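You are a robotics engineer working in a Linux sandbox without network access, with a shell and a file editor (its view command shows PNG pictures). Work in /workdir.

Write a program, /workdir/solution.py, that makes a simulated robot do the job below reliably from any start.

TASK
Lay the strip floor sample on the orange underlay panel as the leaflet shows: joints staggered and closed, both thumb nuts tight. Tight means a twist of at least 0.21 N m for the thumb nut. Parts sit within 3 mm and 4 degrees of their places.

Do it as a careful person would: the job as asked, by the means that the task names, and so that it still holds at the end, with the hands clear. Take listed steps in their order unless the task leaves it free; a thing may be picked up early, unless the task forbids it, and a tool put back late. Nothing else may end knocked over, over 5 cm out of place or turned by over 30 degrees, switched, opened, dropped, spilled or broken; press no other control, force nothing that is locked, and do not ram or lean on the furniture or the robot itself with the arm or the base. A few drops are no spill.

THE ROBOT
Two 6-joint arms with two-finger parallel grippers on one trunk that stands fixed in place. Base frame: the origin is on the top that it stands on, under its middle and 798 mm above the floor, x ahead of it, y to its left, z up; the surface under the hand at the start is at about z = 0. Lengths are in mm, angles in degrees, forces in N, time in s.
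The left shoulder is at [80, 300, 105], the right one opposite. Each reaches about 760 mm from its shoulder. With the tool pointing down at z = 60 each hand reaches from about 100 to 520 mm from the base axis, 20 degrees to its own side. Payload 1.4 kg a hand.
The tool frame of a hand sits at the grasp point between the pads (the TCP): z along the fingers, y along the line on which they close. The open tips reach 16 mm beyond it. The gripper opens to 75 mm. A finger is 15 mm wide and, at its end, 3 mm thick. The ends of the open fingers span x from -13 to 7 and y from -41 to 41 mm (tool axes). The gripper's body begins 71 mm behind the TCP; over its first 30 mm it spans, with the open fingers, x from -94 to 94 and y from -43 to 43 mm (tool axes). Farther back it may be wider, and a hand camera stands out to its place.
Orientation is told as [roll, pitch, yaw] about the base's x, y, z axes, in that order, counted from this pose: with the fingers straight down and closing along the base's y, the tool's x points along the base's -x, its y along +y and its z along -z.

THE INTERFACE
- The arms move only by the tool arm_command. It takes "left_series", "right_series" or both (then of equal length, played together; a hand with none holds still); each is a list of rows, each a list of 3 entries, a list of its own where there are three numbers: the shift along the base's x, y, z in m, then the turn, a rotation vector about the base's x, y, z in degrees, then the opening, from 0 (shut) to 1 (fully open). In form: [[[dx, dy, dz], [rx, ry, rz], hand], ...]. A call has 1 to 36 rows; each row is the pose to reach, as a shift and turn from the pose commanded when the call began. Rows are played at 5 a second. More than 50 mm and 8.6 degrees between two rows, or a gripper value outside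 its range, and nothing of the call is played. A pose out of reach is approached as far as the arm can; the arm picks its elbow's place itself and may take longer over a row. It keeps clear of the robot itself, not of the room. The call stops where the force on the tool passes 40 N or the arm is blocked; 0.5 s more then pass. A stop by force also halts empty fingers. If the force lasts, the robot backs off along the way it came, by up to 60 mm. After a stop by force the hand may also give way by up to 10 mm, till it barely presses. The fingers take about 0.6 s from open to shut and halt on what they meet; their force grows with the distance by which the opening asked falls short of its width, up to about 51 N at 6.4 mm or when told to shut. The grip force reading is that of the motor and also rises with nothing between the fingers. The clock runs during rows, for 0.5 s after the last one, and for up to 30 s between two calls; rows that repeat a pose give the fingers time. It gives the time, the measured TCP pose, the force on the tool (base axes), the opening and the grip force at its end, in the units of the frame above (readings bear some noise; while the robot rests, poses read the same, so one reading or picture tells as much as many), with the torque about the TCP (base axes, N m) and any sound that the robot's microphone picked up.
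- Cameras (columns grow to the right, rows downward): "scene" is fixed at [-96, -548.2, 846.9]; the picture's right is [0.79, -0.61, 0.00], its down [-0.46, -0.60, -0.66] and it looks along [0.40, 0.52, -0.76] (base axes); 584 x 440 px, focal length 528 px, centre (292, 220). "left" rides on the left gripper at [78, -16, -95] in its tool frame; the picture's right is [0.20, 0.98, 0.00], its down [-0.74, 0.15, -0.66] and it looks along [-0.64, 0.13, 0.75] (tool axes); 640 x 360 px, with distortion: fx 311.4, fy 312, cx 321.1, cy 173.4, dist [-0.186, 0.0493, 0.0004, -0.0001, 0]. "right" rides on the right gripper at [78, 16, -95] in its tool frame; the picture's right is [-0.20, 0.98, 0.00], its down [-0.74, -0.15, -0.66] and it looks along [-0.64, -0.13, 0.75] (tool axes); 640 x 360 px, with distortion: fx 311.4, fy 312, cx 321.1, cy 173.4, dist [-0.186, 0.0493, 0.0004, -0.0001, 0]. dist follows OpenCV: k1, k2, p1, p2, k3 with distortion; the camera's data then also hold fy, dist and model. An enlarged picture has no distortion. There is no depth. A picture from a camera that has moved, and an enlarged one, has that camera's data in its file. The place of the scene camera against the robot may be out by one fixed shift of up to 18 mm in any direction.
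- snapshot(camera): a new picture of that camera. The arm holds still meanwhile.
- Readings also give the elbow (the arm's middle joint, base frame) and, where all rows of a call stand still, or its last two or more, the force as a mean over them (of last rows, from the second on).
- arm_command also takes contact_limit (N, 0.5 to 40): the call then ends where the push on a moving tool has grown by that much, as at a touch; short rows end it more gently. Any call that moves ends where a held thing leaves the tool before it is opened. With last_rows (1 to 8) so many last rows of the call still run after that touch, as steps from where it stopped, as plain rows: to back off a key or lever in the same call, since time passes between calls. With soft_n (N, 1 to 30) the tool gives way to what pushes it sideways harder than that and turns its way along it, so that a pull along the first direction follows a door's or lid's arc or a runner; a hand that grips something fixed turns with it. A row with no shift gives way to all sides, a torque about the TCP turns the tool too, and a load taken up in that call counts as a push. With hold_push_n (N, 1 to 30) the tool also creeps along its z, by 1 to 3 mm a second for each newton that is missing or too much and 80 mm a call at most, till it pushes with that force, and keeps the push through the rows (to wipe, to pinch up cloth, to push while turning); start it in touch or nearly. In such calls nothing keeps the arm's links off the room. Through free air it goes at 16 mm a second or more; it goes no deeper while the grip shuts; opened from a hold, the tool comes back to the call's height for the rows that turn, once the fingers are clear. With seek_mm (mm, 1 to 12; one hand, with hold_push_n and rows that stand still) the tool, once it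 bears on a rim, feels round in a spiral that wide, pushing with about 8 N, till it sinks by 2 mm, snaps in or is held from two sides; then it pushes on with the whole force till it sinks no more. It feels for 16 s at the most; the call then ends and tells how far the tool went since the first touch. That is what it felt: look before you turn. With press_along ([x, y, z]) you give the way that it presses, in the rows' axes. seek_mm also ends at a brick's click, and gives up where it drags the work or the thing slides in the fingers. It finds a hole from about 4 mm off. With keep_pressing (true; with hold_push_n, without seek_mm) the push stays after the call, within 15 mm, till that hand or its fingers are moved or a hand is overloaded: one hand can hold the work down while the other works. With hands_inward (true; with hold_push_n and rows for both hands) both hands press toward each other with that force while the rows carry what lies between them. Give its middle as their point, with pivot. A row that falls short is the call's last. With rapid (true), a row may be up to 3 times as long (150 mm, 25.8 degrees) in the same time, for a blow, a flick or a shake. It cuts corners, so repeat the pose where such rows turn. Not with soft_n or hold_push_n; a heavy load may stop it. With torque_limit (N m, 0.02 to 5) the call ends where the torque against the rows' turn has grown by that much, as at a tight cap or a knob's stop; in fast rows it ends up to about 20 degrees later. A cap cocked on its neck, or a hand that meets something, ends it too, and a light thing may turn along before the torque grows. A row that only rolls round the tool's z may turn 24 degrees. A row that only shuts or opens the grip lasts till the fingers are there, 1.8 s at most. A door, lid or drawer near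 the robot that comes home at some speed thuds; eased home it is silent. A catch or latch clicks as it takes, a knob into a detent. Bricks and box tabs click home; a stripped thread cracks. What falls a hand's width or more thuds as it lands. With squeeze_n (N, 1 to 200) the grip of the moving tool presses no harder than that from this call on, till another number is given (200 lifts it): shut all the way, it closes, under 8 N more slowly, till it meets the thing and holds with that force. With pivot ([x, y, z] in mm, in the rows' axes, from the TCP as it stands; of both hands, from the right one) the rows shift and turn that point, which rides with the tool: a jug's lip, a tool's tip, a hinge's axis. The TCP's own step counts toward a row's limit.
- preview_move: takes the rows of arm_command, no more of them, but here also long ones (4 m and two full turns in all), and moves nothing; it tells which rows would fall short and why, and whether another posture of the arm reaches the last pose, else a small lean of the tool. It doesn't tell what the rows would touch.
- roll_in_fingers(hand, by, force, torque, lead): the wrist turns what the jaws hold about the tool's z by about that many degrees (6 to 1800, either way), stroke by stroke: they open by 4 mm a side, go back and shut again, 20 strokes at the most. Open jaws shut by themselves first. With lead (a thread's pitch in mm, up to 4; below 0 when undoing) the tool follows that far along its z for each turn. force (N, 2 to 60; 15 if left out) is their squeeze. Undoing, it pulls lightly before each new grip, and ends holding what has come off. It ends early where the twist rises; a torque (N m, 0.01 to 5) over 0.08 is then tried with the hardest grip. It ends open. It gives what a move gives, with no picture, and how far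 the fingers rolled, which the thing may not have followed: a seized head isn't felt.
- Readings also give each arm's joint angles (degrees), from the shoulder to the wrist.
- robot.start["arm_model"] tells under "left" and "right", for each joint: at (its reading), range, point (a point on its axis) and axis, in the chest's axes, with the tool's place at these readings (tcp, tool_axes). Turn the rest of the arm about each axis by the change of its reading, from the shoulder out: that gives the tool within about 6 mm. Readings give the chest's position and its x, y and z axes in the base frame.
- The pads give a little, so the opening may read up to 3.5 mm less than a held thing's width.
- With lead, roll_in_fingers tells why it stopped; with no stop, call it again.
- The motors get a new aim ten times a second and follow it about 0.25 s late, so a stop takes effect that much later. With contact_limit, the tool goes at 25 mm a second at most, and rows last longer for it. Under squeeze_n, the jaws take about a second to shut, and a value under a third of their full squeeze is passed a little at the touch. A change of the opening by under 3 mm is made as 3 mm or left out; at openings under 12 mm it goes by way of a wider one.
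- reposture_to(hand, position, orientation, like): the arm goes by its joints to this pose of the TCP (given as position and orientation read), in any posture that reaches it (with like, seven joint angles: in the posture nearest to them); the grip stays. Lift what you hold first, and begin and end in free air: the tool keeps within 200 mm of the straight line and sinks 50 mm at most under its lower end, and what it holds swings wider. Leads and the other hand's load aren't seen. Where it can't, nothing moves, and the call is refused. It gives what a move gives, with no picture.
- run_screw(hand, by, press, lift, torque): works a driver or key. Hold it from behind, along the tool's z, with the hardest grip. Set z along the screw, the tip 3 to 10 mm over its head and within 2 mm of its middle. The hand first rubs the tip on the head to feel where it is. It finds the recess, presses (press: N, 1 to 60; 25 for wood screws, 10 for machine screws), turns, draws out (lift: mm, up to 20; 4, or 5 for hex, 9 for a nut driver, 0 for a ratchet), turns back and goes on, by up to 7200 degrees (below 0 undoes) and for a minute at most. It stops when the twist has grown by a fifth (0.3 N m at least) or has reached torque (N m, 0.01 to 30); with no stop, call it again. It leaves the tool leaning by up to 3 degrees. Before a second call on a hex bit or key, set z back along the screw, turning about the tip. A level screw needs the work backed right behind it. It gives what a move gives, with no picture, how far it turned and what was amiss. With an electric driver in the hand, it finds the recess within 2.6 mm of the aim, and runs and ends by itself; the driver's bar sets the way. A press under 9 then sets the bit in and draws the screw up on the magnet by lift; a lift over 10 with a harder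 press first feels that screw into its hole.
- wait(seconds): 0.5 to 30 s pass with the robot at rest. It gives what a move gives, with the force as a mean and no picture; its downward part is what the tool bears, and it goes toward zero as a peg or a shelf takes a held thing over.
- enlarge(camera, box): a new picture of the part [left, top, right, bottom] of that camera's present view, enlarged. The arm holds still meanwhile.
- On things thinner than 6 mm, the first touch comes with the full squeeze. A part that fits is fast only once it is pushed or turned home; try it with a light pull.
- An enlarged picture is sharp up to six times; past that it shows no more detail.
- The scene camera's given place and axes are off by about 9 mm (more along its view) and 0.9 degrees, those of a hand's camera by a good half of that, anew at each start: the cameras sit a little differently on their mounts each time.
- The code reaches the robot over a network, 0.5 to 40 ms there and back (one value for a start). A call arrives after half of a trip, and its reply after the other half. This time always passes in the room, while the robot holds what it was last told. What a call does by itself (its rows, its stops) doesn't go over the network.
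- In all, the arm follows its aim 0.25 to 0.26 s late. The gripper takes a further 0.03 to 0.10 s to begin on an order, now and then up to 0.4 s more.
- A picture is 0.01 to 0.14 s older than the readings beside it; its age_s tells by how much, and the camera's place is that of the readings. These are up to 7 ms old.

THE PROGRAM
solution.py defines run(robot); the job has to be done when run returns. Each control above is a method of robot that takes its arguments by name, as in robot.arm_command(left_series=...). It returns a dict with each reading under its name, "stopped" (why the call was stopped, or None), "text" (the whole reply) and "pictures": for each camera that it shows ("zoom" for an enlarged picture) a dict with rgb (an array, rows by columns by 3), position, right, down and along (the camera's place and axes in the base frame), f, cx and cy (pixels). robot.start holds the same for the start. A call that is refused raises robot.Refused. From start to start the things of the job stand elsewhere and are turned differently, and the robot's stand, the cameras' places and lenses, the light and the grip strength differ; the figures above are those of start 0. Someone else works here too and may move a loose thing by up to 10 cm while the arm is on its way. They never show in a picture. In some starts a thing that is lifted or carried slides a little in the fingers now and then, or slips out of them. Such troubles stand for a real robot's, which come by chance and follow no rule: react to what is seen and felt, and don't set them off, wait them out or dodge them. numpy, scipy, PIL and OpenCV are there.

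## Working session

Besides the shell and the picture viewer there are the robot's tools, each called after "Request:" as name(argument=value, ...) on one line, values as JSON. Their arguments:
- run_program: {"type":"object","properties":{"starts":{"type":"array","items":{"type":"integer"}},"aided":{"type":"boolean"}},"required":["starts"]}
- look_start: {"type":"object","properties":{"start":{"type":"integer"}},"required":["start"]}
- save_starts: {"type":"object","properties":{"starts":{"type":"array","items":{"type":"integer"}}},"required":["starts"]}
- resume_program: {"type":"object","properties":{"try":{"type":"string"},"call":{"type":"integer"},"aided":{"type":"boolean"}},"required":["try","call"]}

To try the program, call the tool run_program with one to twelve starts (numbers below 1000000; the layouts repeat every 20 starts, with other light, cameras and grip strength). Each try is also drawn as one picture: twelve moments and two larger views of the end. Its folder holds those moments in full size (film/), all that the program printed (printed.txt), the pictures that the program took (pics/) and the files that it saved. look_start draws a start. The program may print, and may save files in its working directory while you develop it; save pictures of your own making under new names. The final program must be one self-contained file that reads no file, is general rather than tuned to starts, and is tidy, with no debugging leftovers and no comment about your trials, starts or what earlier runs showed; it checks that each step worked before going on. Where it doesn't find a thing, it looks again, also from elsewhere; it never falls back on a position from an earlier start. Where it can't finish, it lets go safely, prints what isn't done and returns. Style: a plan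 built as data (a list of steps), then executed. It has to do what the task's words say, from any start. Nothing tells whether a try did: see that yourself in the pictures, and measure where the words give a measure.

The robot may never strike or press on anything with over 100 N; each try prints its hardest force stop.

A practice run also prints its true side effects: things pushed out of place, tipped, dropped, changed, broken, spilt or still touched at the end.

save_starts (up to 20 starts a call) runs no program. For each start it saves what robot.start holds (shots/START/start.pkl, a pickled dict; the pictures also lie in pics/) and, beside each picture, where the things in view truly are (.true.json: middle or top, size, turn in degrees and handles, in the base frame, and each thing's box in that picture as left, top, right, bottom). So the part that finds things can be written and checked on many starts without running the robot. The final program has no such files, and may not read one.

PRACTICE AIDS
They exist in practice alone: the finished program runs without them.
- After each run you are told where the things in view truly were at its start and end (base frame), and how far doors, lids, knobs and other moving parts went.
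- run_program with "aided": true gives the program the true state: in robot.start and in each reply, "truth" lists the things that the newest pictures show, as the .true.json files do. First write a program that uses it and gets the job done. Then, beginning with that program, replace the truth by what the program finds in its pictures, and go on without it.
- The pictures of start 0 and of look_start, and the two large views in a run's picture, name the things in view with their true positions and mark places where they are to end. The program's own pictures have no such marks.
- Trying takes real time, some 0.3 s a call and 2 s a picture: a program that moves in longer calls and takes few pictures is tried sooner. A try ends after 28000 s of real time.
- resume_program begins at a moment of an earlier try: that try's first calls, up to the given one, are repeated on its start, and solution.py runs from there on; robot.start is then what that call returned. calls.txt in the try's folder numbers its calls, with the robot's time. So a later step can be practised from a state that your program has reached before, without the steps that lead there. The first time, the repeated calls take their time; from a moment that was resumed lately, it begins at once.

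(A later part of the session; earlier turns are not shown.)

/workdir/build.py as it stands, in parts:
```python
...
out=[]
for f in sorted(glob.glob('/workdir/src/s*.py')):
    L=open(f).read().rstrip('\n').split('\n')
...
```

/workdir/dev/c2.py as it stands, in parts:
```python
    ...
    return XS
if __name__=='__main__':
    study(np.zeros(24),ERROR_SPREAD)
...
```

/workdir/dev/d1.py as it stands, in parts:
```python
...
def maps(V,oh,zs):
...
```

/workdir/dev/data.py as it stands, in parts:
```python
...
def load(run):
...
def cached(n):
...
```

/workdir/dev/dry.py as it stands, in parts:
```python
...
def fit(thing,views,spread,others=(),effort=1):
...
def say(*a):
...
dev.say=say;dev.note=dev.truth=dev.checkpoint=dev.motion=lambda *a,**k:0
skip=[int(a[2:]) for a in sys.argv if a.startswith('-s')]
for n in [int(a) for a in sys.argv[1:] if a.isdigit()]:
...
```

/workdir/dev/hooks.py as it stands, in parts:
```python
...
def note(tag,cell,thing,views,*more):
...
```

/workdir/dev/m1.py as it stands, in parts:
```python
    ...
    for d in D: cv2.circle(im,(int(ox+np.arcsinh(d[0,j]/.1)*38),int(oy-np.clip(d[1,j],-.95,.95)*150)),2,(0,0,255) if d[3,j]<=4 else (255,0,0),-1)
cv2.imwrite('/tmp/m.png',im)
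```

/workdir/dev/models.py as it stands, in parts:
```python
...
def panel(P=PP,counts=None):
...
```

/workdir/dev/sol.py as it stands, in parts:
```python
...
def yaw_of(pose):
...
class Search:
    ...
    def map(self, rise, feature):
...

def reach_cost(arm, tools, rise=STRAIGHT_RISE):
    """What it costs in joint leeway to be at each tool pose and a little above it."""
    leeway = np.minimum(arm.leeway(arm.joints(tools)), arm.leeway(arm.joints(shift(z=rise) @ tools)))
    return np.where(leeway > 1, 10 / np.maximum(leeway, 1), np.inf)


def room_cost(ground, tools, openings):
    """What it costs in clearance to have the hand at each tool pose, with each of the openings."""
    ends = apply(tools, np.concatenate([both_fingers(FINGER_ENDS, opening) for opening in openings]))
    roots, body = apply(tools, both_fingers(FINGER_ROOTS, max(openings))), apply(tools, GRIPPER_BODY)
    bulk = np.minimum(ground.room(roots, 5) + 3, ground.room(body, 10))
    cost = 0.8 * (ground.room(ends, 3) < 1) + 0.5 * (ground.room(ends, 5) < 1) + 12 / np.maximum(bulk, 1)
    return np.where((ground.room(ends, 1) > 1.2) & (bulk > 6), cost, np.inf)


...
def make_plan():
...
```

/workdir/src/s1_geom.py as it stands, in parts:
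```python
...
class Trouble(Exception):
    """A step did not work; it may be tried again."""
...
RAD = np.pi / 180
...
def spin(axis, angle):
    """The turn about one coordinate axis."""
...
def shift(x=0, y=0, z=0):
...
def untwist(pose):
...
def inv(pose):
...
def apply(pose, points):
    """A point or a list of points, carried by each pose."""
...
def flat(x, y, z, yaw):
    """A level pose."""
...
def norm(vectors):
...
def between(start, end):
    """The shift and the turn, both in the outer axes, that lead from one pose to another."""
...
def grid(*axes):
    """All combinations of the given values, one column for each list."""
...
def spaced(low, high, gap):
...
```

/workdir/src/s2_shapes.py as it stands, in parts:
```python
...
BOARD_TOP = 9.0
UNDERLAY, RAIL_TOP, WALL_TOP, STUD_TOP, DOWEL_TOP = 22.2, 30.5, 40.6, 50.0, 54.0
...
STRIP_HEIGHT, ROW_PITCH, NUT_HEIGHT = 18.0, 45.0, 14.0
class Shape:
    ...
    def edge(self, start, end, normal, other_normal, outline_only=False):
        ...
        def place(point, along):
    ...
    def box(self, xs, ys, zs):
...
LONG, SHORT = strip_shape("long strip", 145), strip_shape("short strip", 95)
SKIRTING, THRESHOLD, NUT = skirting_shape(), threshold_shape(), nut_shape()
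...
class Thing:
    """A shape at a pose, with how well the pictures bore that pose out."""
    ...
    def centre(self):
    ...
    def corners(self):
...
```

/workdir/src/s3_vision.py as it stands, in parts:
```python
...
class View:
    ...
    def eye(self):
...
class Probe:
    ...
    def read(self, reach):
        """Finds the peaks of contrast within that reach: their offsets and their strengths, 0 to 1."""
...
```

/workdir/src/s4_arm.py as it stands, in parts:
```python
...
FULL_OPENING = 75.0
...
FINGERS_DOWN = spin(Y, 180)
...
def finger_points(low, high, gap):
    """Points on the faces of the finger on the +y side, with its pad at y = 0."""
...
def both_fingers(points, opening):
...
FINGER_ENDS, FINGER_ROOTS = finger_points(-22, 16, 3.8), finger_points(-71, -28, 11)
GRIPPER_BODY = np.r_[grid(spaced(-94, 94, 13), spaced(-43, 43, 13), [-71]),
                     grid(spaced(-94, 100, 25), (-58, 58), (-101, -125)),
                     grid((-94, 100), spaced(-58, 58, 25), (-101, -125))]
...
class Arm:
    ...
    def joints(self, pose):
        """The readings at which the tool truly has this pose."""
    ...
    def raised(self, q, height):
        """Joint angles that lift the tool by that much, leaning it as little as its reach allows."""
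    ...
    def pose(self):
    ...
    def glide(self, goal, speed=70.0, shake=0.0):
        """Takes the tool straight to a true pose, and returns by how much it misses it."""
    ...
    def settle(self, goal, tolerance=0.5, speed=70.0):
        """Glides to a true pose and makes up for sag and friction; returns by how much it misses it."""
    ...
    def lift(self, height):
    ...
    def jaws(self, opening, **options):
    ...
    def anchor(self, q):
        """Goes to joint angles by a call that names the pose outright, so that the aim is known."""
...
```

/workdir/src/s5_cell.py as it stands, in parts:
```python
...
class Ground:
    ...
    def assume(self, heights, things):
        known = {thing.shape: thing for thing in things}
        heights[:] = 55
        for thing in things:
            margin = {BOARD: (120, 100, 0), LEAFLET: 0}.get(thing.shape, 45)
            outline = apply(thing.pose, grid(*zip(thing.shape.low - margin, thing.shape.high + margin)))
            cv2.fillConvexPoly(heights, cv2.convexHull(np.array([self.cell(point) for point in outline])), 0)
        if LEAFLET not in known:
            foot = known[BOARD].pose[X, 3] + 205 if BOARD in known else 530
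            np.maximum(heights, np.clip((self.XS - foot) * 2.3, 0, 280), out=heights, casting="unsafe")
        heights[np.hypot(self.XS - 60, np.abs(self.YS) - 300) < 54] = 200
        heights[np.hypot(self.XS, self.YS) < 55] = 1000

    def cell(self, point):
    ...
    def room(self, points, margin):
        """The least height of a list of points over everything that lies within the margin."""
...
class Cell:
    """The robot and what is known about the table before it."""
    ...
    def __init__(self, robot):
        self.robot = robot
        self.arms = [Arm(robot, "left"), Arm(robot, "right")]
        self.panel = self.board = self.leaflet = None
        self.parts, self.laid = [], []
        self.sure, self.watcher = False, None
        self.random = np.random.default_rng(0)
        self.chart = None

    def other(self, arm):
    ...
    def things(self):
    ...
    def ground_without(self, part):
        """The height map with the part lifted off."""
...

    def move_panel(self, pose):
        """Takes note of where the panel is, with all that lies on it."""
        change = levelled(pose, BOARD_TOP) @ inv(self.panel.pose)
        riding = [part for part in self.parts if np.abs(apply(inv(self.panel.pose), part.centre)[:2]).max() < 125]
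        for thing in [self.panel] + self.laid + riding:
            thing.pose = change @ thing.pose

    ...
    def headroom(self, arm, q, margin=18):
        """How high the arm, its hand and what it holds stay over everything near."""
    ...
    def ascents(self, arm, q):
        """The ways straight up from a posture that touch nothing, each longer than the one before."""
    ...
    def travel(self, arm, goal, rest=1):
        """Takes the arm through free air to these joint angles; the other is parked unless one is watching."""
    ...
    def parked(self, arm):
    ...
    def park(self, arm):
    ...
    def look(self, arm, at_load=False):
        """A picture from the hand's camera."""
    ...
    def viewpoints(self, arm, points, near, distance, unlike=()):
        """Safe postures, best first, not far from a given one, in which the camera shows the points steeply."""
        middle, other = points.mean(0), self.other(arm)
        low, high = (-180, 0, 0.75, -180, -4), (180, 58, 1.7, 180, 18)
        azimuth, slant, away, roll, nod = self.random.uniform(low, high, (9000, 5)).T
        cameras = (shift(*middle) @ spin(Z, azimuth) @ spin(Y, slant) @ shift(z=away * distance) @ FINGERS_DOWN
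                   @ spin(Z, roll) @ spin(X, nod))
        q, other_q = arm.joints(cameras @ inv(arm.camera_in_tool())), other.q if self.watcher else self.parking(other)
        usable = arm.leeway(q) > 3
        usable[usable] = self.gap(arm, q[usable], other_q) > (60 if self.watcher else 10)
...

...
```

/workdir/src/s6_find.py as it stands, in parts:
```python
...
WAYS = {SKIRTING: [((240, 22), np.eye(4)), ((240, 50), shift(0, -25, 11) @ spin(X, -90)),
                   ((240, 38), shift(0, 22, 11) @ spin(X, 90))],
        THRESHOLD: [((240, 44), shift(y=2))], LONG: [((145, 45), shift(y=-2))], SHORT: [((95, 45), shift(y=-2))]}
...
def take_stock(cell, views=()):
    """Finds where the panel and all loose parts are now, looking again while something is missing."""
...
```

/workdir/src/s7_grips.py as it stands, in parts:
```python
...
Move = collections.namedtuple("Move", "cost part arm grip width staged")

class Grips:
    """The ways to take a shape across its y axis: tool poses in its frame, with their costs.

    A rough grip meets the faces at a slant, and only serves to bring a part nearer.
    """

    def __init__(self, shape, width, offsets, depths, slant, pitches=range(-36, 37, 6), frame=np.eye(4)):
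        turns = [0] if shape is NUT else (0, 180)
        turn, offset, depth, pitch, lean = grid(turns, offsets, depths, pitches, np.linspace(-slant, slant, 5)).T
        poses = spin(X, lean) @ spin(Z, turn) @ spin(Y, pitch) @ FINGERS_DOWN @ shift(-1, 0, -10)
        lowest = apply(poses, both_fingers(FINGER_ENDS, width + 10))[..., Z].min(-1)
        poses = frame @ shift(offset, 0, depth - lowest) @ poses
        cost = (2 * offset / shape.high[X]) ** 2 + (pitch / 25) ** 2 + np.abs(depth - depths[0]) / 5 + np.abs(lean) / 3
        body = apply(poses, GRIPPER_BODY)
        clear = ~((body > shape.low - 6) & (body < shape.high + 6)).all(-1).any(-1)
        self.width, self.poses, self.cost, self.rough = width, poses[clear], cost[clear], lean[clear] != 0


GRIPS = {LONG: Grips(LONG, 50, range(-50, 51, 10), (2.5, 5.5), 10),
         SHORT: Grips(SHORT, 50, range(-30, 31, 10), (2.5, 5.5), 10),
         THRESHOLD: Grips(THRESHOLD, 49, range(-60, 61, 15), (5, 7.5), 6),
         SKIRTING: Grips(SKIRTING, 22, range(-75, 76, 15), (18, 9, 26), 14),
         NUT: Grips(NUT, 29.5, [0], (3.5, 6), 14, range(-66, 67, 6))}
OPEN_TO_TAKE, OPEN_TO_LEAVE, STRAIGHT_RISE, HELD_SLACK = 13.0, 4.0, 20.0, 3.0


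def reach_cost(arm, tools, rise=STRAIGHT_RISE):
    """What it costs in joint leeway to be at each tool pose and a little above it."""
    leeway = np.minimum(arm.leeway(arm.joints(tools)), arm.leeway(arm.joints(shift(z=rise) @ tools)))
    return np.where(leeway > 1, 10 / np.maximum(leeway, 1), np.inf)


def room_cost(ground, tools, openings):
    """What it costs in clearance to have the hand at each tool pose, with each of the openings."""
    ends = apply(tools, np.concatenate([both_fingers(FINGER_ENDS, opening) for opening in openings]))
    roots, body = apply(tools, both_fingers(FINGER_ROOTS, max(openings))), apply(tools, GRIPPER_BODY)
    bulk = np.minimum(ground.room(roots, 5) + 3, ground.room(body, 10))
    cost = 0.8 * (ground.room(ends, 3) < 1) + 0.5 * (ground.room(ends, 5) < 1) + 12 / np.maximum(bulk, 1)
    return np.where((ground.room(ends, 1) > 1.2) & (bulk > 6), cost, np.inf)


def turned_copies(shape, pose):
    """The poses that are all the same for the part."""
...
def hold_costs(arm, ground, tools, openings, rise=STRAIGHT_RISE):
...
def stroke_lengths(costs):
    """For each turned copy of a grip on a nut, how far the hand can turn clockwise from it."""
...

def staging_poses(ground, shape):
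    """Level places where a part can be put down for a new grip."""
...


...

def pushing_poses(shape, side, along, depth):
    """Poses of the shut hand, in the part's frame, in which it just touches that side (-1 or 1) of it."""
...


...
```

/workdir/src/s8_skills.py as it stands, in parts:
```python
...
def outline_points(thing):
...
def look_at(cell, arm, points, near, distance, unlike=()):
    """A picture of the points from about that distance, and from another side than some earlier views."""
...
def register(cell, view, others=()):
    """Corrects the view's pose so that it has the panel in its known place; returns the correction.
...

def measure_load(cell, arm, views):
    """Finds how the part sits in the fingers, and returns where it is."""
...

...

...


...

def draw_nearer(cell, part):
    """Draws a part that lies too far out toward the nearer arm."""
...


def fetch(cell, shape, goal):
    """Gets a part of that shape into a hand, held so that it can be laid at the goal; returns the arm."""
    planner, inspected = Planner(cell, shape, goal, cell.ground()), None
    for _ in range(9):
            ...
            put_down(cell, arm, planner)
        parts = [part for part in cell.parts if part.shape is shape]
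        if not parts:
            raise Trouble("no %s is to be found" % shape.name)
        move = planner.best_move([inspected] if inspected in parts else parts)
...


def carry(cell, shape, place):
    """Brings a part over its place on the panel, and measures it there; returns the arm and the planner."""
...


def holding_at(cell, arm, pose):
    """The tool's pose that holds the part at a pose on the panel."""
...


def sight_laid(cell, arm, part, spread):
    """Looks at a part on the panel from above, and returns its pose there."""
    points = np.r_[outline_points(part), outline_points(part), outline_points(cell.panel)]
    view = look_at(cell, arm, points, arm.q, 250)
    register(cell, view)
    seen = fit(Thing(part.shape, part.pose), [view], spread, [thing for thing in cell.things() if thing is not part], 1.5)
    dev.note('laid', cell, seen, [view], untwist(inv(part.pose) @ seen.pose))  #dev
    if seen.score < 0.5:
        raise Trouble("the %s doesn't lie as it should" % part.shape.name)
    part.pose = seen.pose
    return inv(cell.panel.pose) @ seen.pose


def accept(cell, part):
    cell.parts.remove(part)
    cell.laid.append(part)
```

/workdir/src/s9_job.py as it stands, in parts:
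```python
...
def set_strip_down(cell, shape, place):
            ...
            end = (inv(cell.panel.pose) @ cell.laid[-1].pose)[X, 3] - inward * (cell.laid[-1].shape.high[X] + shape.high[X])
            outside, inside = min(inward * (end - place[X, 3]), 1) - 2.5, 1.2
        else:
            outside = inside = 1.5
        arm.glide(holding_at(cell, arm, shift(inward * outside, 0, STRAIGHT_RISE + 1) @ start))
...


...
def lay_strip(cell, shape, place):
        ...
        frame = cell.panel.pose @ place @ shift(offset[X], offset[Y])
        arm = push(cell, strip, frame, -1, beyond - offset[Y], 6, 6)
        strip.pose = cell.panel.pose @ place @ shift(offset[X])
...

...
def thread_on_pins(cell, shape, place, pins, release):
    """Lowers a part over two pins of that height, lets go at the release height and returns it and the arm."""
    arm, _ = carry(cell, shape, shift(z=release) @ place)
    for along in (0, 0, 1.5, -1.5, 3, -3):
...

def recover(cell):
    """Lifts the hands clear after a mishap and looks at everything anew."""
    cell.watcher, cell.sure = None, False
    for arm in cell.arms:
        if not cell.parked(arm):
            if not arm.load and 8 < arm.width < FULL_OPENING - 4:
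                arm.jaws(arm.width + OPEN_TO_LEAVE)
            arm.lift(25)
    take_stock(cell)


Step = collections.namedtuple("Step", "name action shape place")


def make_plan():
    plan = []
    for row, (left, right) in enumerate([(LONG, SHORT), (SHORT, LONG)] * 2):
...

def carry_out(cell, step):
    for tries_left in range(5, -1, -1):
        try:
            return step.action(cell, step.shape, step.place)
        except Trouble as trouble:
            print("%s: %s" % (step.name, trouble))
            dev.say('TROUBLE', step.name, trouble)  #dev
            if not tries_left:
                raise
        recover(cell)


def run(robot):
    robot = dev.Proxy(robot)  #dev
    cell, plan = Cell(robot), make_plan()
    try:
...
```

View /tmp/cov.png

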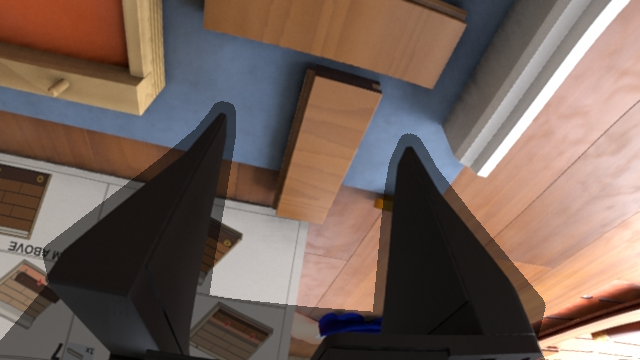

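```bash
cd /workdir && cat > dev/ed.py <<'E'
def sub(f,a,b,n=1):
    f='/workdir/src/'+f;s=open(f).read(); assert s.count(a)>=1,(f,a); open(f,'w').write(s.replace(a,b) if n==0 else s.replace(a,b,n))
def span(f,a,b,new):
    f='/workdir/src/'+f;s=open(f).read(); i=s.index(a); j=s.index(b,i) if b else len(s); open(f,'w').write(s[:i]+new+s[j:])
G,SH,V,A,C,F,GR,SK,J='s1_geom.py s2_shapes.py s3_vision.py s4_arm.py s5_cell.py s6_find.py s7_grips.py s8_skills.py s9_job.py'.split()
E
cd dev && python3 - <<'E'
from ed import *
sub(C,"low, high = (-180, 0, 0.75, -180, -4), (180, 58, 1.7, 180, 18)\n        azimuth, slant, away, roll, nod = self.random.uniform(low, high, (9000, 5)).T",
"low, high = (-180, 0, 0.75, -180, -20, -15), (180, 58, 1.7, 180, 2, 15)\n        azimuth, slant, away, roll, nod, glance = self.random.uniform(low, high, (9000, 6)).T")
sub(C,"@ spin(Z, roll) @ spin(X, nod))","@ spin(Z, roll) @ spin(X, nod) @ spin(Y, glance))")
sub(C,"self.sure, self.watcher = False, None\n","self.sure, self.watcher, self.setbacks = False, None, 0\n")
span(GR,'class Grips:','def reach_cost(','''class Grips:
    """The ways to take a shape from above as it lies in a frame: tool poses in its own frame, with their costs.

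    A rough grip meets the faces at a slant, and only serves to bring a part nearer. A grip costs
    more if the hand's camera sees neither end of the part from close by.
    """

    def __init__(self, shape, width, offsets, depths, slant, pitches=range(-36, 37, 6), lying=np.eye(4)):
        turns, leans = [0] if shape is NUT else (0, 180), np.unique(np.linspace(-slant, slant, 5))
        turn, offset, depth, pitch, lean = grid(turns, offsets, depths, pitches, leans).T
        poses = spin(X, lean) @ spin(Z, turn) @ spin(Y, pitch) @ FINGERS_DOWN @ shift(-1, 0, -10)
        lowest = apply(poses, both_fingers(FINGER_ENDS, width + 10))[..., Z].min(-1)
        poses = inv(lying) @ shift(offset, 0, depth - lowest) @ poses
        cost = (2 * offset / shape.high[X]) ** 2 + (pitch / 25) ** 2 + np.abs(depth - depths[0]) / 5 + np.abs(lean) / 3
        if shape in (LONG, SHORT):
            ends = apply(inv(poses), grid(shape.high[X] * np.array([-1, 1]), [0], [STRIP_HEIGHT])) - (78, 0, -95)
            bearings = np.arctan2(-ends[..., X], ends[..., Z]) / RAD
            cost += 2 * ~((bearings > 17) & (bearings < 52)).any(-1)
        body = apply(poses, GRIPPER_BODY)
        clear = ~((body > shape.low - 6) & (body < shape.high + 6)).all(-1).any(-1)
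        self.width, self.poses, self.cost, self.rough = width, poses[clear], cost[clear], lean[clear] != 0


GRIPS = {LONG: Grips(LONG, 50, range(-50, 51, 10), (2.5, 5.5), 10),
         SHORT: Grips(SHORT, 50, range(-30, 31, 10), (2.5, 5.5), 10),
         THRESHOLD: Grips(THRESHOLD, 49, range(-60, 61, 15), (5, 7.5), 6),
         SKIRTING: Grips(SKIRTING, 22, range(-75, 76, 15), (18, 9, 26), 14),
         NUT: Grips(NUT, 29.5, [0], (3.5, 6), 14, range(-66, 67, 6))}
# A skirting on its back or face is taken near an end, and stood up with that end jutting over an edge.
RIGHTING_GRIPS = {side: Grips(SKIRTING, 50, (-90, -75, -60, 60, 75, 90), [2.2], 0, lying=way)
                  for side, (_, way) in zip((-1, 1), WAYS[SKIRTING][1:])}
OPEN_TO_TAKE, OPEN_TO_LEAVE, STRAIGHT_RISE, HELD_SLACK = 13.0, 4.0, 20.0, 3.0


def grips_for(part):
    rising = part.pose[Z, Y]
    return RIGHTING_GRIPS[np.sign(rising)] if part.shape is SKIRTING and abs(rising) > 0.7 else GRIPS[part.shape]


''')
span(GR,'def staging_poses(','def pushing_poses(','''def staging_poses(ground, shape, jutting):
    """Level places where a part can be put down for a new grip; if it may jut out, only its middle is borne."""
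    gap, turn = (15, 10) if jutting else (30, 30 if shape is NUT else 20)
    levels = np.array([0, BOARD_TOP, BOARD_TOP + UNDERLAY, BOARD_TOP + UNDERLAY + STRIP_HEIGHT])
    x, y, yaw = grid(spaced(170, 500, gap), spaced(-480, 480, gap), range(0, 360, turn)).T
    floor = ground.heights(np.c_[x, y])
    poses = flat(x, y, floor, yaw)[np.abs(floor[:, None] - levels[3 * jutting:]).min(-1) < 1.5]
    reach = shape.high + (4, 4, 0)
    spots = grid(spaced(-reach[X], reach[X], 15), spaced(-reach[Y], reach[Y], 15), [0])
    bearing = np.abs(spots[:, X]) < (30 if jutting else np.inf)
    spots, floor = apply(poses, spots), poses[:, Z, 3]
    return poses[(ground.heights(spots, 10).max(-1) < floor + 1.5) & (ground.heights(spots[:, bearing]).min(-1) > floor - 1.5)]


class Planner:
    """Finds the cheapest way to bring a part to a goal: in one move, or by way of a new grip.

    After a setback some chance is mixed into the costs, so that the same way isn't chosen again.
    """

    def __init__(self, cell, shape, goal, ground):
        self.cell, self.shape, self.grips = cell, shape, GRIPS[shape]
        self.goals, self.ground = turned_copies(shape, goal), ground
        self.laying = {arm: np.full(len(self.grips.cost), np.inf) for arm in cell.arms}
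        for arm, costs in self.laying.items():
            costs[~self.grips.rough] = self.laying_costs(arm, self.grips.poses[~self.grips.rough]).min(0)
            costs += self.chance() + self.chance(len(costs))

    def chance(self, count=None):
        return self.cell.random.uniform(0, min(self.cell.setbacks, 4), count)

    def laying_costs(self, arm, grips):
        """The cost of each grip at each goal; a nut has to be turned from there as well."""
        tools = self.goals[:, None] @ grips
        if self.shape is not NUT:
            return hold_costs(arm, self.ground, tools, self.grips.width + np.array([0, OPEN_TO_LEAVE]))
        costs = hold_costs(arm, self.ground, tools, self.grips.width + np.array([0, OPEN_TO_TAKE]), 10)
        lengths = stroke_lengths(np.where(costs < 4, costs, np.inf))
        return np.where(lengths >= 60, 600 / np.maximum(lengths, 1), np.inf)

    def held_costs(self, arm):
        """The costs of the goals for the part that the arm holds."""
        costs = self.laying_costs(arm, shift(z=HELD_SLACK) @ inv(arm.load.pose)[None])[:, 0]
        return costs if arm.grip_width == self.grips.width else costs + np.inf

    def taking(self, arm, part, ground):
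        """The cost of each grip on the part where it lies, and each grip in the frame of its pose."""
        grips = grips_for(part)
        poses = turned_copies(self.shape, np.eye(4))[:, None] @ grips.poses
        costs = hold_costs(arm, ground, part.pose @ poses, grips.width + np.array([0, OPEN_TO_TAKE]))
        return costs.min(0) + grips.cost, poses[costs.argmin(0), np.arange(costs.shape[1])]

    @staticmethod
    def shortlist(grips, costs):
        """The numbers of the cheapest grip and of a few others that differ from it."""
        costs, chosen = costs.copy(), []
        while len(chosen) < 5 and np.isfinite(costs).any():
            chosen.append(int(costs.argmin()))
            steps = between(grips.poses[chosen[-1]], grips.poses)
            costs[(norm(steps[:, 3:]) < 14) & (norm(steps[:, :3]) < 100)] = np.inf
        return chosen

    def stages(self, ground, width):
        """The places for a new grip on a part that is held across that width, and what it costs to go on from each."""
        stages = staging_poses(ground, self.shape, width != self.grips.width)
        onward = np.full(len(stages), 3.0 if self.shape is NUT else 60.0)
        for arm, laying in self.laying.items() if self.shape is not NUT else ():
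            for number in self.shortlist(self.grips, laying + self.grips.cost):
                tools = stages @ self.grips.poses[number]
                costs = reach_cost(arm, tools, 35) + laying[number] + self.grips.cost[number]
                better = np.flatnonzero(costs < onward)
                costs = costs[better] + room_cost(ground, tools[better], [self.grips.width + OPEN_TO_TAKE + 4])
                onward[better] = np.minimum(onward[better], costs)
        off_middle = norm(stages[:, :2, 3] - self.cell.panel.centre[:2] * 0.85)
        return stages, onward + stages[:, Z, 3] / 30 + off_middle / 250 + self.chance(len(stages))

    def best_stage(self, arm, grip, width, ground, stages, onward, slack=HELD_SLACK):
        """The cost of the best place to leave a part that is held so, and the tool's pose there."""
        if self.shape is NUT:
            grip = spin(Z, -np.arctan2(-grip[X, Y], grip[Y, Y]) / RAD) @ grip
            pitch = np.arctan2(-grip[X, Z], -grip[Z, Z]) / RAD
            relief = np.clip(pitch, -30, 30) - pitch
            stages = stages @ shift(z=9 * abs(np.sin(relief * RAD))) @ spin(Y, relief)
            onward = onward + abs(relief) / 8
        tools = stages @ grip
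        costs = reach_cost(arm, tools, 35) + onward
        costs[ground.room(apply(tools, both_fingers(FINGER_ENDS[::9], width)), 2) < -slack] = np.inf
        near = np.argsort(costs)[:150]
        if not len(near):
            return np.inf, None
        costs = costs[near] + room_cost(ground, shift(z=slack) @ tools[near], width + np.array([0, OPEN_TO_TAKE]))
        return costs.min(), tools[near[costs.argmin()]]

    def best_move(self, parts):
        moves, options = [Move(np.inf, parts[0], None, None, 0, True)], []
        for part in parts:
            ground, grips = self.cell.ground_without(part), grips_for(part)
            for arm in self.cell.arms:
                costs, poses = self.taking(arm, part, ground)
                costs += self.chance()
                if grips is self.grips:
                    best = np.argmin(costs + self.laying[arm])
                    moves.append(Move(costs[best] + self.laying[arm][best], part, arm, poses[best], grips.width, False))
                options += [Move(costs[number], part, arm, poses[number], grips.width, True)
                            for number in self.shortlist(grips, costs)]
        if min(move.cost for move in moves) > 12 and options:
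            options.sort(key=lambda option: option.cost)
            stages = self.stages(self.cell.ground_without(options[0].part), options[0].width)
            for option in options[:10]:
                ground = self.cell.ground_without(option.part)
                onward = self.best_stage(option.arm, option.grip, option.width, ground, *stages)[0]
                moves.append(option._replace(cost=7 + option.cost + onward))
        return min(moves, key=lambda move: move.cost)


''')
span(GR,'def pushing_poses(',None,'''def pushing_poses(shape, side, opening, along, depth):
    """Poses of the hand, in the part's frame, in which the fingers just touch that side (-1 or 1) of it."""
    pitches, turns = ([0], (90, 270)) if opening else (range(-30, 31, 10), range(0, 360, 15))
    lean, pitch, turn = grid(range(-40, 41, 10), pitches, turns).T
    poses = spin(X, lean) @ spin(Y, pitch) @ spin(Z, turn) @ FINGERS_DOWN
    points = apply(poses, both_fingers(finger_points(-8, 16, 1.5), opening))
    rise = depth - points[..., Z].min(-1)
    heights = points[..., Z] + rise[:, None]
    gaps = np.min([np.where((heights > box[:, Z].min()) & (heights < box[:, Z].max()),
                            side * points[..., Y] - (side * box[:, Y]).max(), np.inf) for box in shape.boxes], 0)
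    touching = np.exp(gaps.min(-1, keepdims=True) - gaps)
    middle = (points[..., X] * touching).sum(-1) / touching.sum(-1)
    return shift(along - middle, -side * gaps.min(-1), rise) @ poses


def plan_push(cell, part, frame, side, stroke, depth, back_off):
    """The arm, the opening and the pose with which to push a part by a stroke, on that side of its frame.

    Two fingers far apart push it straightest.
    """
    ground, best = cell.ground_without(part), (np.inf, None, None, None)
    for opening, along in [(60, 0), (60, -10), (60, 10), (72, 0), (40, 0), (40, -10), (40, 10), (24, -7), (24, 7),
                           (0, 0), (0, -12), (0, 12)]:
        touches = pushing_poses(part.shape, side, opening, along, depth)
        starts, ends = (frame @ shift(y=side * y) @ touches for y in (back_off, -stroke))
        for arm in cell.arms:
            cost = (reach_cost(arm, starts) + reach_cost(arm, ends) + np.abs(arm.joints(starts) - arm.q).max(1) / 90
                    + (1 + touches[:, Z, Z]) * 8 + cell.parked(arm) + abs(along) / 12 + 8 * (1 - opening / 72) ** 3)
            near = np.argsort(cost)[:60]
            cost = cost[near] + room_cost(ground, starts[near], [opening]) * 2 + room_cost(ground, ends[near], [opening])
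            if cost.min() < best[0]:
                best = cost.min(), arm, opening, touches[near[cost.argmin()]]
    if best[1] is None:
        raise Trouble("no way to push the %s" % part.shape.name)
    return best[1:]
''')
sub(GR,'''    ends = apply(tools, np.concatenate([both_fingers(FINGER_ENDS, opening) for opening in openings]))''','''    ends = apply(tools, np.concatenate([both_fingers(FINGER_ENDS, opening) for opening in openings]))''')

span(SK,'def measure_load(','def draw_nearer(','''def measure_load(cell, arm, view):
    """Finds how the part sits in the fingers, and returns where it is."""
    shape, expected = arm.load.shape, arm.pose @ arm.load.pose
    others = cell.laid + [cell.panel]

    def merit(thing):
        return thing.score if shape is NUT else min(thing.score, max(thing.ends) + 0.1)

    spread = (2, 1, 1.5, 1.5, 2, 1) if view.arm is arm else (2.5, 2, 2, 1.5, 1.5, 1)
    held = fit(Thing(shape, expected), [view], spread, others, 1.5)
    if merit(held) < 0.65:
        wider = max((fit(Thing(shape, arm.pose @ spin(Y, turn) @ arm.load.pose), [view], (7, 1.5, 4, 2, 4, 1.2), others, 2)
                     for turn in (0, -9, 9, -20, 20)), key=merit)
        held = wider if merit(wider) > merit(held) + 0.06 else held
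    dev.note('held', cell, held, [view], untwist(inv(expected) @ held.pose))  #dev
    if held.score < 0.45:
        raise Trouble("the %s can't be made out in the fingers" % shape.name)
    arm.load = Thing(shape, inv(arm.pose) @ held.pose)
    return held.pose


def sight_load(cell, arm):
    """Finds the held part and the panel in one picture; returns the part's pose on the panel."""
    view = cell.look(cell.watcher or arm, True)
    correction = register(cell, view, [Thing(arm.load.shape, arm.pose @ arm.load.pose)])
    view.arm.drift = correction @ view.arm.drift
    return inv(cell.panel.pose) @ measure_load(cell, arm, view)


def post_watcher(cell, arm, points):
    """Brings the other arm to where its camera shows the points and the panel past this one."""
    cell.watcher = cell.other(arm)
    points = np.r_[points, points, outline_points(cell.panel)]
    look_at(cell, cell.watcher, points, cell.watcher.q * (0, 1, 1, 1, 1, 1), 270)


def let_go(cell, arm, extra=OPEN_TO_LEAVE):
    """Opens the fingers and takes them off the part, which then counts as loose."""
    part, arm.load = Thing(arm.load.shape, arm.pose @ arm.load.pose), None
    cell.parts.append(part)
    arm.jaws(arm.grip_width + extra)
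    if arm.grip_width != GRIPS[part.shape].width:
        arm.glide(arm.pose @ shift(z=-42), 50)
        return part
    rise = part.corners[:, Z].max() + 5 - apply(arm.pose, both_fingers(FINGER_ENDS, arm.width))[:, Z].min()
    arm.glide(shift(z=min(rise, STRAIGHT_RISE)) @ arm.pose)
    if rise > STRAIGHT_RISE:
        arm.lift(rise - STRAIGHT_RISE)
    return part


def put_down(cell, arm, planner):
    """Leaves the held part in a free, level place from which it can go on best."""
    stages = planner.stages(cell.ground(), arm.grip_width)
    for slack in (HELD_SLACK, HELD_SLACK, 6, 10):
        cost, tool = planner.best_stage(arm, inv(arm.load.pose), arm.grip_width, cell.ground(), *stages, slack)
        if np.isfinite(cost):
            cell.travel(arm, arm.joints(shift(z=33) @ tool), rest=2)
            before = arm.load.pose
            measure_load(cell, arm, cell.look(arm, True))
            if norm(untwist(inv(before) @ arm.load.pose)) < 2 + slack:
                arm.settle(shift(z=0.5) @ tool @ before @ inv(arm.load.pose), 1.5, 50)
                return let_go(cell, arm, OPEN_TO_TAKE)
    raise Trouble("no place to put the %s down" % arm.load.shape.name)


def push(cell, part, frame, side, stroke, depth, back_off):
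    """Pushes a part along the y axis of a frame with the fingertips, and lifts them again."""
    arm, arm.opening, touch = plan_push(cell, part, frame, side, stroke, depth, back_off)
    start, end = (frame @ shift(y=side * y) @ touch for y in (back_off, -stroke))
    dev.say('push', arm.name, arm.opening, untwist(touch @ inv(FINGERS_DOWN)))  #dev
    cell.travel(arm, arm.joints(shift(z=STRAIGHT_RISE) @ start), rest=2)
    if norm(arm.settle(start, 1.2)[:3]) > 3:
        raise Trouble("the fingers don't get down beside the %s" % part.shape.name)
    arm.glide(end, 25, 0.8)
    arm.glide(shift(z=6) @ frame @ shift(y=side * (6 - stroke)) @ touch)
    arm.lift(STRAIGHT_RISE)
    return arm


''')
sub(SK,"    arm, arm.opening, touch = plan_push(cell, part, frame, side, stroke, depth, back_off)\n","    arm, opening, touch = plan_push(cell, part, frame, side, stroke, depth, back_off)\n    arm.opening = opening\n")
sub(SK,'''def fetch(cell, shape, goal):
    """Gets a part of that shape into a hand, held so that it can be laid at the goal; returns the arm."""
''','''def fetch(cell, shape, goal):
    """Gets a part of that shape into a hand, held so that it can be laid at the goal; returns arm and planner."""
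''')
sub(SK,"        parts = [part for part in cell.parts if part.shape is shape]\n","        parts = [part for part in cell.parts if part.shape is shape]\n        parts = [part for part in parts if cell.on_panel(part)] or parts\n")
sub(C,'''    def move_panel(self, pose):''','''    def on_panel(self, part):
        return np.abs(apply(inv(self.panel.pose), part.centre)[:2]).max() < 128

    def move_panel(self, pose):''')
sub(C,"riding = [part for part in self.parts if np.abs(apply(inv(self.panel.pose), part.centre)[:2]).max() < 125]","riding = [part for part in self.parts if self.on_panel(part)]")
span(SK,'def carry(','def holding_at(','''def carry(cell, shape, place, watched=False):
    """Brings a part over its place on the panel, and measures it there; returns the arm and the planner."""
    for _ in range(3):
        cell.watcher = None
        arm, planner = fetch(cell, shape, cell.panel.pose @ place)
        goal = planner.goals[planner.held_costs(arm).argmin()]
        cell.travel(arm, arm.raised(arm.joints(shift(z=8) @ goal @ inv(arm.load.pose)), 30), rest=2)
        if watched:
            post_watcher(cell, arm, outline_points(Thing(shape, goal)))
        sight_load(cell, arm)
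        planner = Planner(cell, shape, cell.panel.pose @ place, cell.ground())
        if np.isfinite(planner.held_costs(arm).min()):
            return arm, planner
    raise Trouble("the %s keeps shifting in the fingers" % shape.name)


''')
span(SK,'def sight_laid(','def accept(','''def sight_laid(cell, arm, part, spread):
    """Looks at a part on the panel from above, and returns its pose there."""
    points = np.r_[outline_points(part), outline_points(part), outline_points(cell.panel)]
    view = cell.look(cell.watcher) if cell.watcher else look_at(cell, arm, points, arm.q, 250)
    register(cell, view)
    others = [thing for thing in cell.things() if thing is not part]
    seen = fit(Thing(part.shape, part.pose), [view], spread, others, 1.5)
    if seen.score < 0.62:
        wider = fit(Thing(part.shape, part.pose), [view], np.multiply(spread, (2, 2, 2, 2, 2, 5)), others, 3)
        seen = wider if wider.score > seen.score + 0.06 else seen
    dev.note('laid', cell, seen, [view], untwist(inv(part.pose) @ seen.pose))  #dev
    if seen.score < 0.5:
        raise Trouble("the %s doesn't lie as it should" % part.shape.name)
    part.pose = seen.pose
    return inv(cell.panel.pose) @ seen.pose


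''')
sub(J,"outside, inside = min(inward * (end - place[X, 3]), 1) - 2.5, 1.2","outside, inside = min(inward * (end - place[X, 3]), 1) - 4, 2")
sub(J,"outside = inside = 1.5","outside = inside = 2.5")
sub(J,"arm = push(cell, strip, frame, -1, beyond - offset[Y], 6, 6)","arm = push(cell, strip, frame, -1, beyond - offset[Y], 6, 6 + 0.7 * abs(offset[5]))")
sub(J,"arm, _ = carry(cell, shape, shift(z=release) @ place)","arm, _ = carry(cell, shape, shift(z=max(release, pins - 7)) @ place, True)")
span(J,'def recover(','Step = ','''def recover(cell):
    """Lifts the hands clear after a mishap and looks at everything anew."""
    for arm in cell.arms:
        if not cell.parked(arm):
            if not arm.load and 8 < arm.width < FULL_OPENING - 4:
                arm.jaws(arm.width + OPEN_TO_LEAVE)
            arm.lift(25)
    cell.watcher, cell.sure = None, False
    for arm in sorted(cell.arms, key=lambda arm: -arm.pose[Z, 3]):
        cell.park(arm)
    for arm in cell.arms:
        arm.anchor(arm.aim)
    take_stock(cell)


''')
span(J,'def carry_out(','def run(','''def carry_out(cell, step):
    """Does a step; after a mishap it looks at everything anew and tries again."""
    for cell.setbacks in range(8):
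        try:
            if cell.setbacks:
                recover(cell)
            cell.watcher = None
            return step.action(cell, step.shape, step.place)
        except Trouble as trouble:
            print("%s: %s" % (step.name, trouble))
            dev.say('TROUBLE', step.name, trouble)  #dev
    raise Trouble("too many setbacks")


''')
E
cd .. && python3 build.py lib && cd dev && export OMP_NUM_THREADS=1 OPENBLAS_NUM_THREADS=1 && (python3 dry.py 0 1 2 3 4 5 6 7 > /tmp/d1.txt 2>&1 & python3 dry.py 8 9 10 11 12 13 14 15 > /tmp/d2.txt 2>&1; wait; cat /tmp/d1.txt /tmp/d2.txt)
```

```text
layout 0
   strokes left 225.0
   move thumb nut left 22.1 True
   move thumb nut left 22.1 True
   strokes right 225.0
   calls 372 pics 96 t 1119 cpu 21
layout 1
   move short strip right 15.3 True
   move short strip right 15.3 True
   move long strip right 14.9 True
   move long strip right 14.9 True
   strokes right 225.0
   strokes right 225.0
   calls 387 pics 100 t 1130 cpu 23
layout 2
   move skirting left 16.8 True
   move skirting left 16.8 True
   strokes left 225.0
   strokes right 225.0
   calls 375 pics 96 t 1111 cpu 20
layout 3
   FAIL row 4, right strip no free way for the left arm
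   move skirting left 11.4 True
   move skirting left 11.4 True
   strokes right 225.0
   strokes left 225.0
   calls 359 pics 93 t 1073 cpu 20
layout 4
   move short strip right 14.2 True
   move short strip right 14.2 True
   strokes left 135.0
   strokes left 225.0
   calls 429 pics 104 t 1193 cpu 21
layout 5
   move short strip right 13.2 True
   move short strip right 13.2 True
   move skirting left 11.6 True
   move skirting left 11.6 True
   strokes right 225.0
   strokes right 225.0
   calls 389 pics 100 t 1137 cpu 23
layout 6
   move short strip right 13.7 True
   move short strip right 13.7 True
   move long strip left 13.0 True
   move long strip left 13.0 True
   move skirting left 13.2 True
   move skirting left 13.2 True
   strokes left 225.0
   move thumb nut right 17.0 True
   move thumb nut right 17.0 True
   strokes right 225.0
   calls 411 pics 108 t 1197 cpu 25
layout 7
   move short strip left 14.7 True
   move short strip left 14.7 True
   move long strip left 12.9 True
   move long strip left 12.9 True
   strokes right 225.0
   strokes right 225.0
   calls 388 pics 100 t 1148 cpu 23
layout 8
   move short strip left 19.0 True
   move short strip left 19.0 True
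   move skirting left 12.1 True
   move skirting left 12.1 True
   strokes left 225.0
   move thumb nut None inf True
   FAIL right thumb nut no grip reaches the thumb nut
   calls 309 pics 86 t 889 cpu 21
layout 9
   move long strip left 14.1 True
   move long strip left 14.1 True
   move skirting None inf True
   FAIL skirting no grip reaches the skirting
   strokes right 225.0
   strokes right 225.0
   calls 360 pics 88 t 1079 cpu 20
layout 10
   move threshold bar right 12.8 True
   move threshold bar right 12.8 True
   strokes right 225.0
   move thumb nut left 18.7 True
   move thumb nut left 18.7 True
   strokes left 210.0
   calls 392 pics 100 t 1147 cpu 23
layout 11
   move threshold bar right 11.5 True
   move threshold bar right 11.5 True
   strokes left 225.0
   strokes right 225.0
   calls 372 pics 96 t 1106 cpu 21
layout 12
   move short strip right 13.1 True
   move short strip right 13.1 True
   move short strip right 17.9 True
   move short strip right 17.9 True
   move long strip right 18.1 True
   move long strip right 18.1 True
   move skirting left 10.8 True
   move skirting left 10.8 True
   move threshold bar right 14.2 True
   move threshold bar right 14.2 True
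   strokes right 105.0
   FAIL left thumb nut no free way for the right arm
   strokes left 105.0
   calls 440 pics 115 t 1099 cpu 29
layout 13
   move short strip right 14.6 True
   move short strip right 14.6 True
   strokes left 225.0
   move thumb nut left 22.3 True
   move thumb nut left 22.3 True
   strokes left 225.0
   calls 381 pics 100 t 1113 cpu 23
layout 14
   move short strip right 14.9 True
   move short strip right 14.9 True
   move skirting None inf True
   FAIL skirting no grip reaches the skirting
   move threshold bar right 13.0 True
   move threshold bar right 13.0 True
   strokes right 225.0
   strokes right 225.0
   calls 371 pics 92 t 1113 cpu 23
layout 15
   move long strip left 14.6 True
   move long strip left 14.6 True
   move short strip right 13.7 True
   move short strip right 13.7 True
   move short strip None inf True
   FAIL row 4, left strip the short strip had to be drawn nearer
   move long strip left 14.9 True
   move long strip left 14.9 True
   move threshold bar right 14.1 True
   move threshold bar right 14.1 True
   strokes left 225.0
   strokes right 225.0
   calls 390 pics 102 t 1144 cpu 25
```

```bash
cd /workdir/dev && export OMP_NUM_THREADS=1 OPENBLAS_NUM_THREADS=1 && python3 - <<'E'
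s=open('dry.py').read()
s=s.replace("skip=[int","""_route=Cell.route
def route(c,arm,start,goal):
    r=_route(c,arm,start,goal)
    if r is None and '-r' in sys.argv:
        for q in (start,goal):
            print('      q',q.round(),arm.tool(q)[:3,3].round(),'room3',c.headroom(arm,q,3).round(),'gap',c.gap(arm,q).round(),[(round(arm.tool(w[-1])[2,3]),round(c.headroom(arm,w[-1])),round(c.headroom(arm,w[-1],5))) for w in c.ascents(arm,q)])
    return r
Cell.route=route
skip=[int""")
open('dry.py','w').write(s)
E
(python3 dry.py 3 -r > /tmp/d1.txt 2>&1 & python3 dry.py 12 -r > /tmp/d2.txt 2>&1; wait; cat /tmp/d1.txt /tmp/d2.txt | grep -v move)
cat > q6.py <<'E'
from data import *
for n in (9,14):
    c=cached(n);c.sure=True
    for st in make_plan()[:8]:
        p=[p for p in c.parts if p.shape is st.shape][0];p.pose=c.panel.pose@st.place;accept(c,p)
    p=[p for p in c.parts if p.shape is SKIRTING][0];print(p.pose.round(2),c.panel.pose[:3,3],yaw_of(c.panel.pose))
    P=Planner(c,SKIRTING,c.panel.pose@make_plan()[8].place,c.ground());g=c.ground_without(p);G=grips_for(p)
    S=P.stages(g,50);print(len(S[0]),S[1].min())
    for a in c.arms:
        costs,poses=P.taking(a,p,g);print(a.name,np.isfinite(costs).sum(),len(costs),np.isfinite(reach_cost(a,p.pose@poses)).sum())
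        for k in P.shortlist(G,costs):
            T=S[0]@poses[k];r=reach_cost(a,T,35);print(costs[k],untwist(p.pose@poses[k]@inv(FINGERS_DOWN)),np.isfinite(r).sum(),np.isfinite(r+room_cost(g,shift(z=3)@T,[50,63])).sum(),P.best_stage(a,poses[k],50,g,*S)[0])
E
python3 q6.py
```

```text
layout 3
      q [ -5.  -7. 129.  60.  -0. -10.] [216. 276.  50.] room3 -172.0 gap 461.0 [(50, -172, -172), (65, -157, -157), (80, -142, -142), (100, -122, -122), (125, -97, -97), (155, -78, -78), (190, -68, -51)]
      q [-51.  40.  57.  79.   5.  52.] [355.  17.  91.] room3 20.0 gap 259.0 [(91, 8, 9), (106, 20, 23), (121, 35, 38), (141, 53, 55), (166, 75, 78), (196, 101, 105), (231, 123, 135)]
   FAIL row 4, right strip no free way for the left arm
   strokes right 225.0
   strokes left 225.0
   calls 359 pics 93 t 1073 cpu 21
layout 12
   strokes right 105.0
      q [ 31.  47.  53.  57. -41.  58.] [555. -60.  91.] room3 5.0 gap 368.0 [(91, 5, 5), (106, 20, 20), (121, 35, 35), (141, 55, 55), (166, 80, 80), (196, 109, 109), (231, 135, 135)]
      q [ 996.  999. 1000. 1004.  999. 1005.] [-144. -119. -134.] room3 -1154.0 gap 251.0 [(-134, -1167, -1154)]
   FAIL left thumb nut no free way for the right arm
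   strokes left 105.0
   calls 440 pics 115 t 1099 cpu 30
[[ -1.    -0.    -0.06 410.54]
 [ -0.06  -0.01   1.   321.88]
 [ -0.     1.     0.01   9.56]
 [  0.     0.     0.     1.  ]] [381.94 -63.9    9.  ] -88.11273295182316
3032 4.199697706038643
left 0 144 52
right 0 144 0
[[  1.     0.     0.1  327.2 ]
 [ -0.1    0.01   0.99 352.2 ]
 [  0.    -1.     0.01   9.9 ]
 [  0.     0.     0.     1.  ]] [392.81 -49.55   9.  ] -90.01501938273339
2866 4.948205761458099
left 0 144 56
right 0 144 0
```

```bash
cd /workdir/dev && export OMP_NUM_THREADS=1 OPENBLAS_NUM_THREADS=1 && python3 - <<'E'
from ed import *
sub(C,"np.abs(self.YS) - 300) < 54] = 200","np.abs(self.YS) - 300) < 40] = 170")
span(GR,'def reach_cost(','def room_cost(','''def reach_cost(arm, tools, rise=STRAIGHT_RISE):
    """What it costs in joint leeway to be at each tool pose and a little above it, clear of the arms' feet."""
    leeway = np.minimum(arm.leeway(arm.joints(tools)), arm.leeway(arm.joints(shift(z=rise) @ tools)))
    body = apply(tools, grid((-94, -30, 30, 94), (-43, 43), [-85]))
    off_feet = np.hypot(body[..., X] - 60, np.abs(body[..., Y]) - 300).min(-1) > 68
    return np.where((leeway > 1) & off_feet, 10 / np.maximum(leeway, 1), np.inf)


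''')
sub(GR,"poses = inv(lying) @ shift(offset, 0, depth - lowest) @ poses","poses = inv(lying) @ shift(offset, apply(lying, shape.centre)[Y], depth - lowest) @ poses")
sub(GR,'''        costs = hold_costs(arm, ground, part.pose @ poses, grips.width + np.array([0, OPEN_TO_TAKE]))
''','''        sunk = np.clip(-ground.room(part.corners, 0), 0, 2)
        costs = hold_costs(arm, ground, shift(z=sunk) @ part.pose @ poses, grips.width + np.array([0, OPEN_TO_TAKE]))
''')
E
cd .. && python3 build.py lib && cd dev && python3 q6.py; cat > plan_pic.py <<'E'
from data import *
import sys
def pic(c,hi=()):
    g=c.ground().maps[0][100:900,250:1450];im=cv2.applyColorMap(np.clip(g*2.4,0,255).astype(np.uint8),cv2.COLORMAP_TURBO)[::-1,::-1].copy()
    return im
if __name__=='__main__':
    ims=[]
    for n in map(int,sys.argv[1:]):
        c=cached(n);c.sure=True;im=pic(c);cv2.putText(im,str(n),(10,60),0,2,(255,255,255),3);ims.append(cv2.resize(im,None,fx=.5,fy=.5,interpolation=cv2.INTER_AREA))
    while len(ims)%2: ims.append(ims[0]*0)
    cv2.imwrite('/tmp/m.png',np.vstack([np.hstack(ims[i:i+2]) for i in range(0,len(ims),2)]))
E
python3 plan_pic.py 8 9 12 15
```

```text
[[ -1.    -0.    -0.06 410.54]
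 [ -0.06  -0.01   1.   321.88]
 [ -0.     1.     0.01   9.56]
 [  0.     0.     0.     1.  ]] [381.94 -63.9    9.  ] -88.11273295182316
3032 4.199697706038643
left 0 144 52
right 0 144 0
[[  1.     0.     0.1  327.2 ]
 [ -0.1    0.01   0.99 352.2 ]
 [  0.    -1.     0.01   9.9 ]
 [  0.     0.     0.     1.  ]] [392.81 -49.55   9.  ] -90.01501938273339
2866 4.948205761458099
left 51 144 56
1.7010698947507277 [270.95 382.81  17.42   0.82  -0.08  -5.68] 855 0 inf
2.1618727461161713 [389.31 371.03  18.14   0.52  -6.07  -5.71] 854 0 inf
2.5478390627477356 [273.97 382.49  18.18   1.7   17.91  -5.5 ] 902 0 inf
2.846729065345328 [267.82 383.1   18.79  -0.08 -18.06  -5.76] 709 0 inf
3.0765148550009944 [392.41 370.72  18.18   1.41  11.91  -5.57] 697 0 inf
right 0 144 0
```

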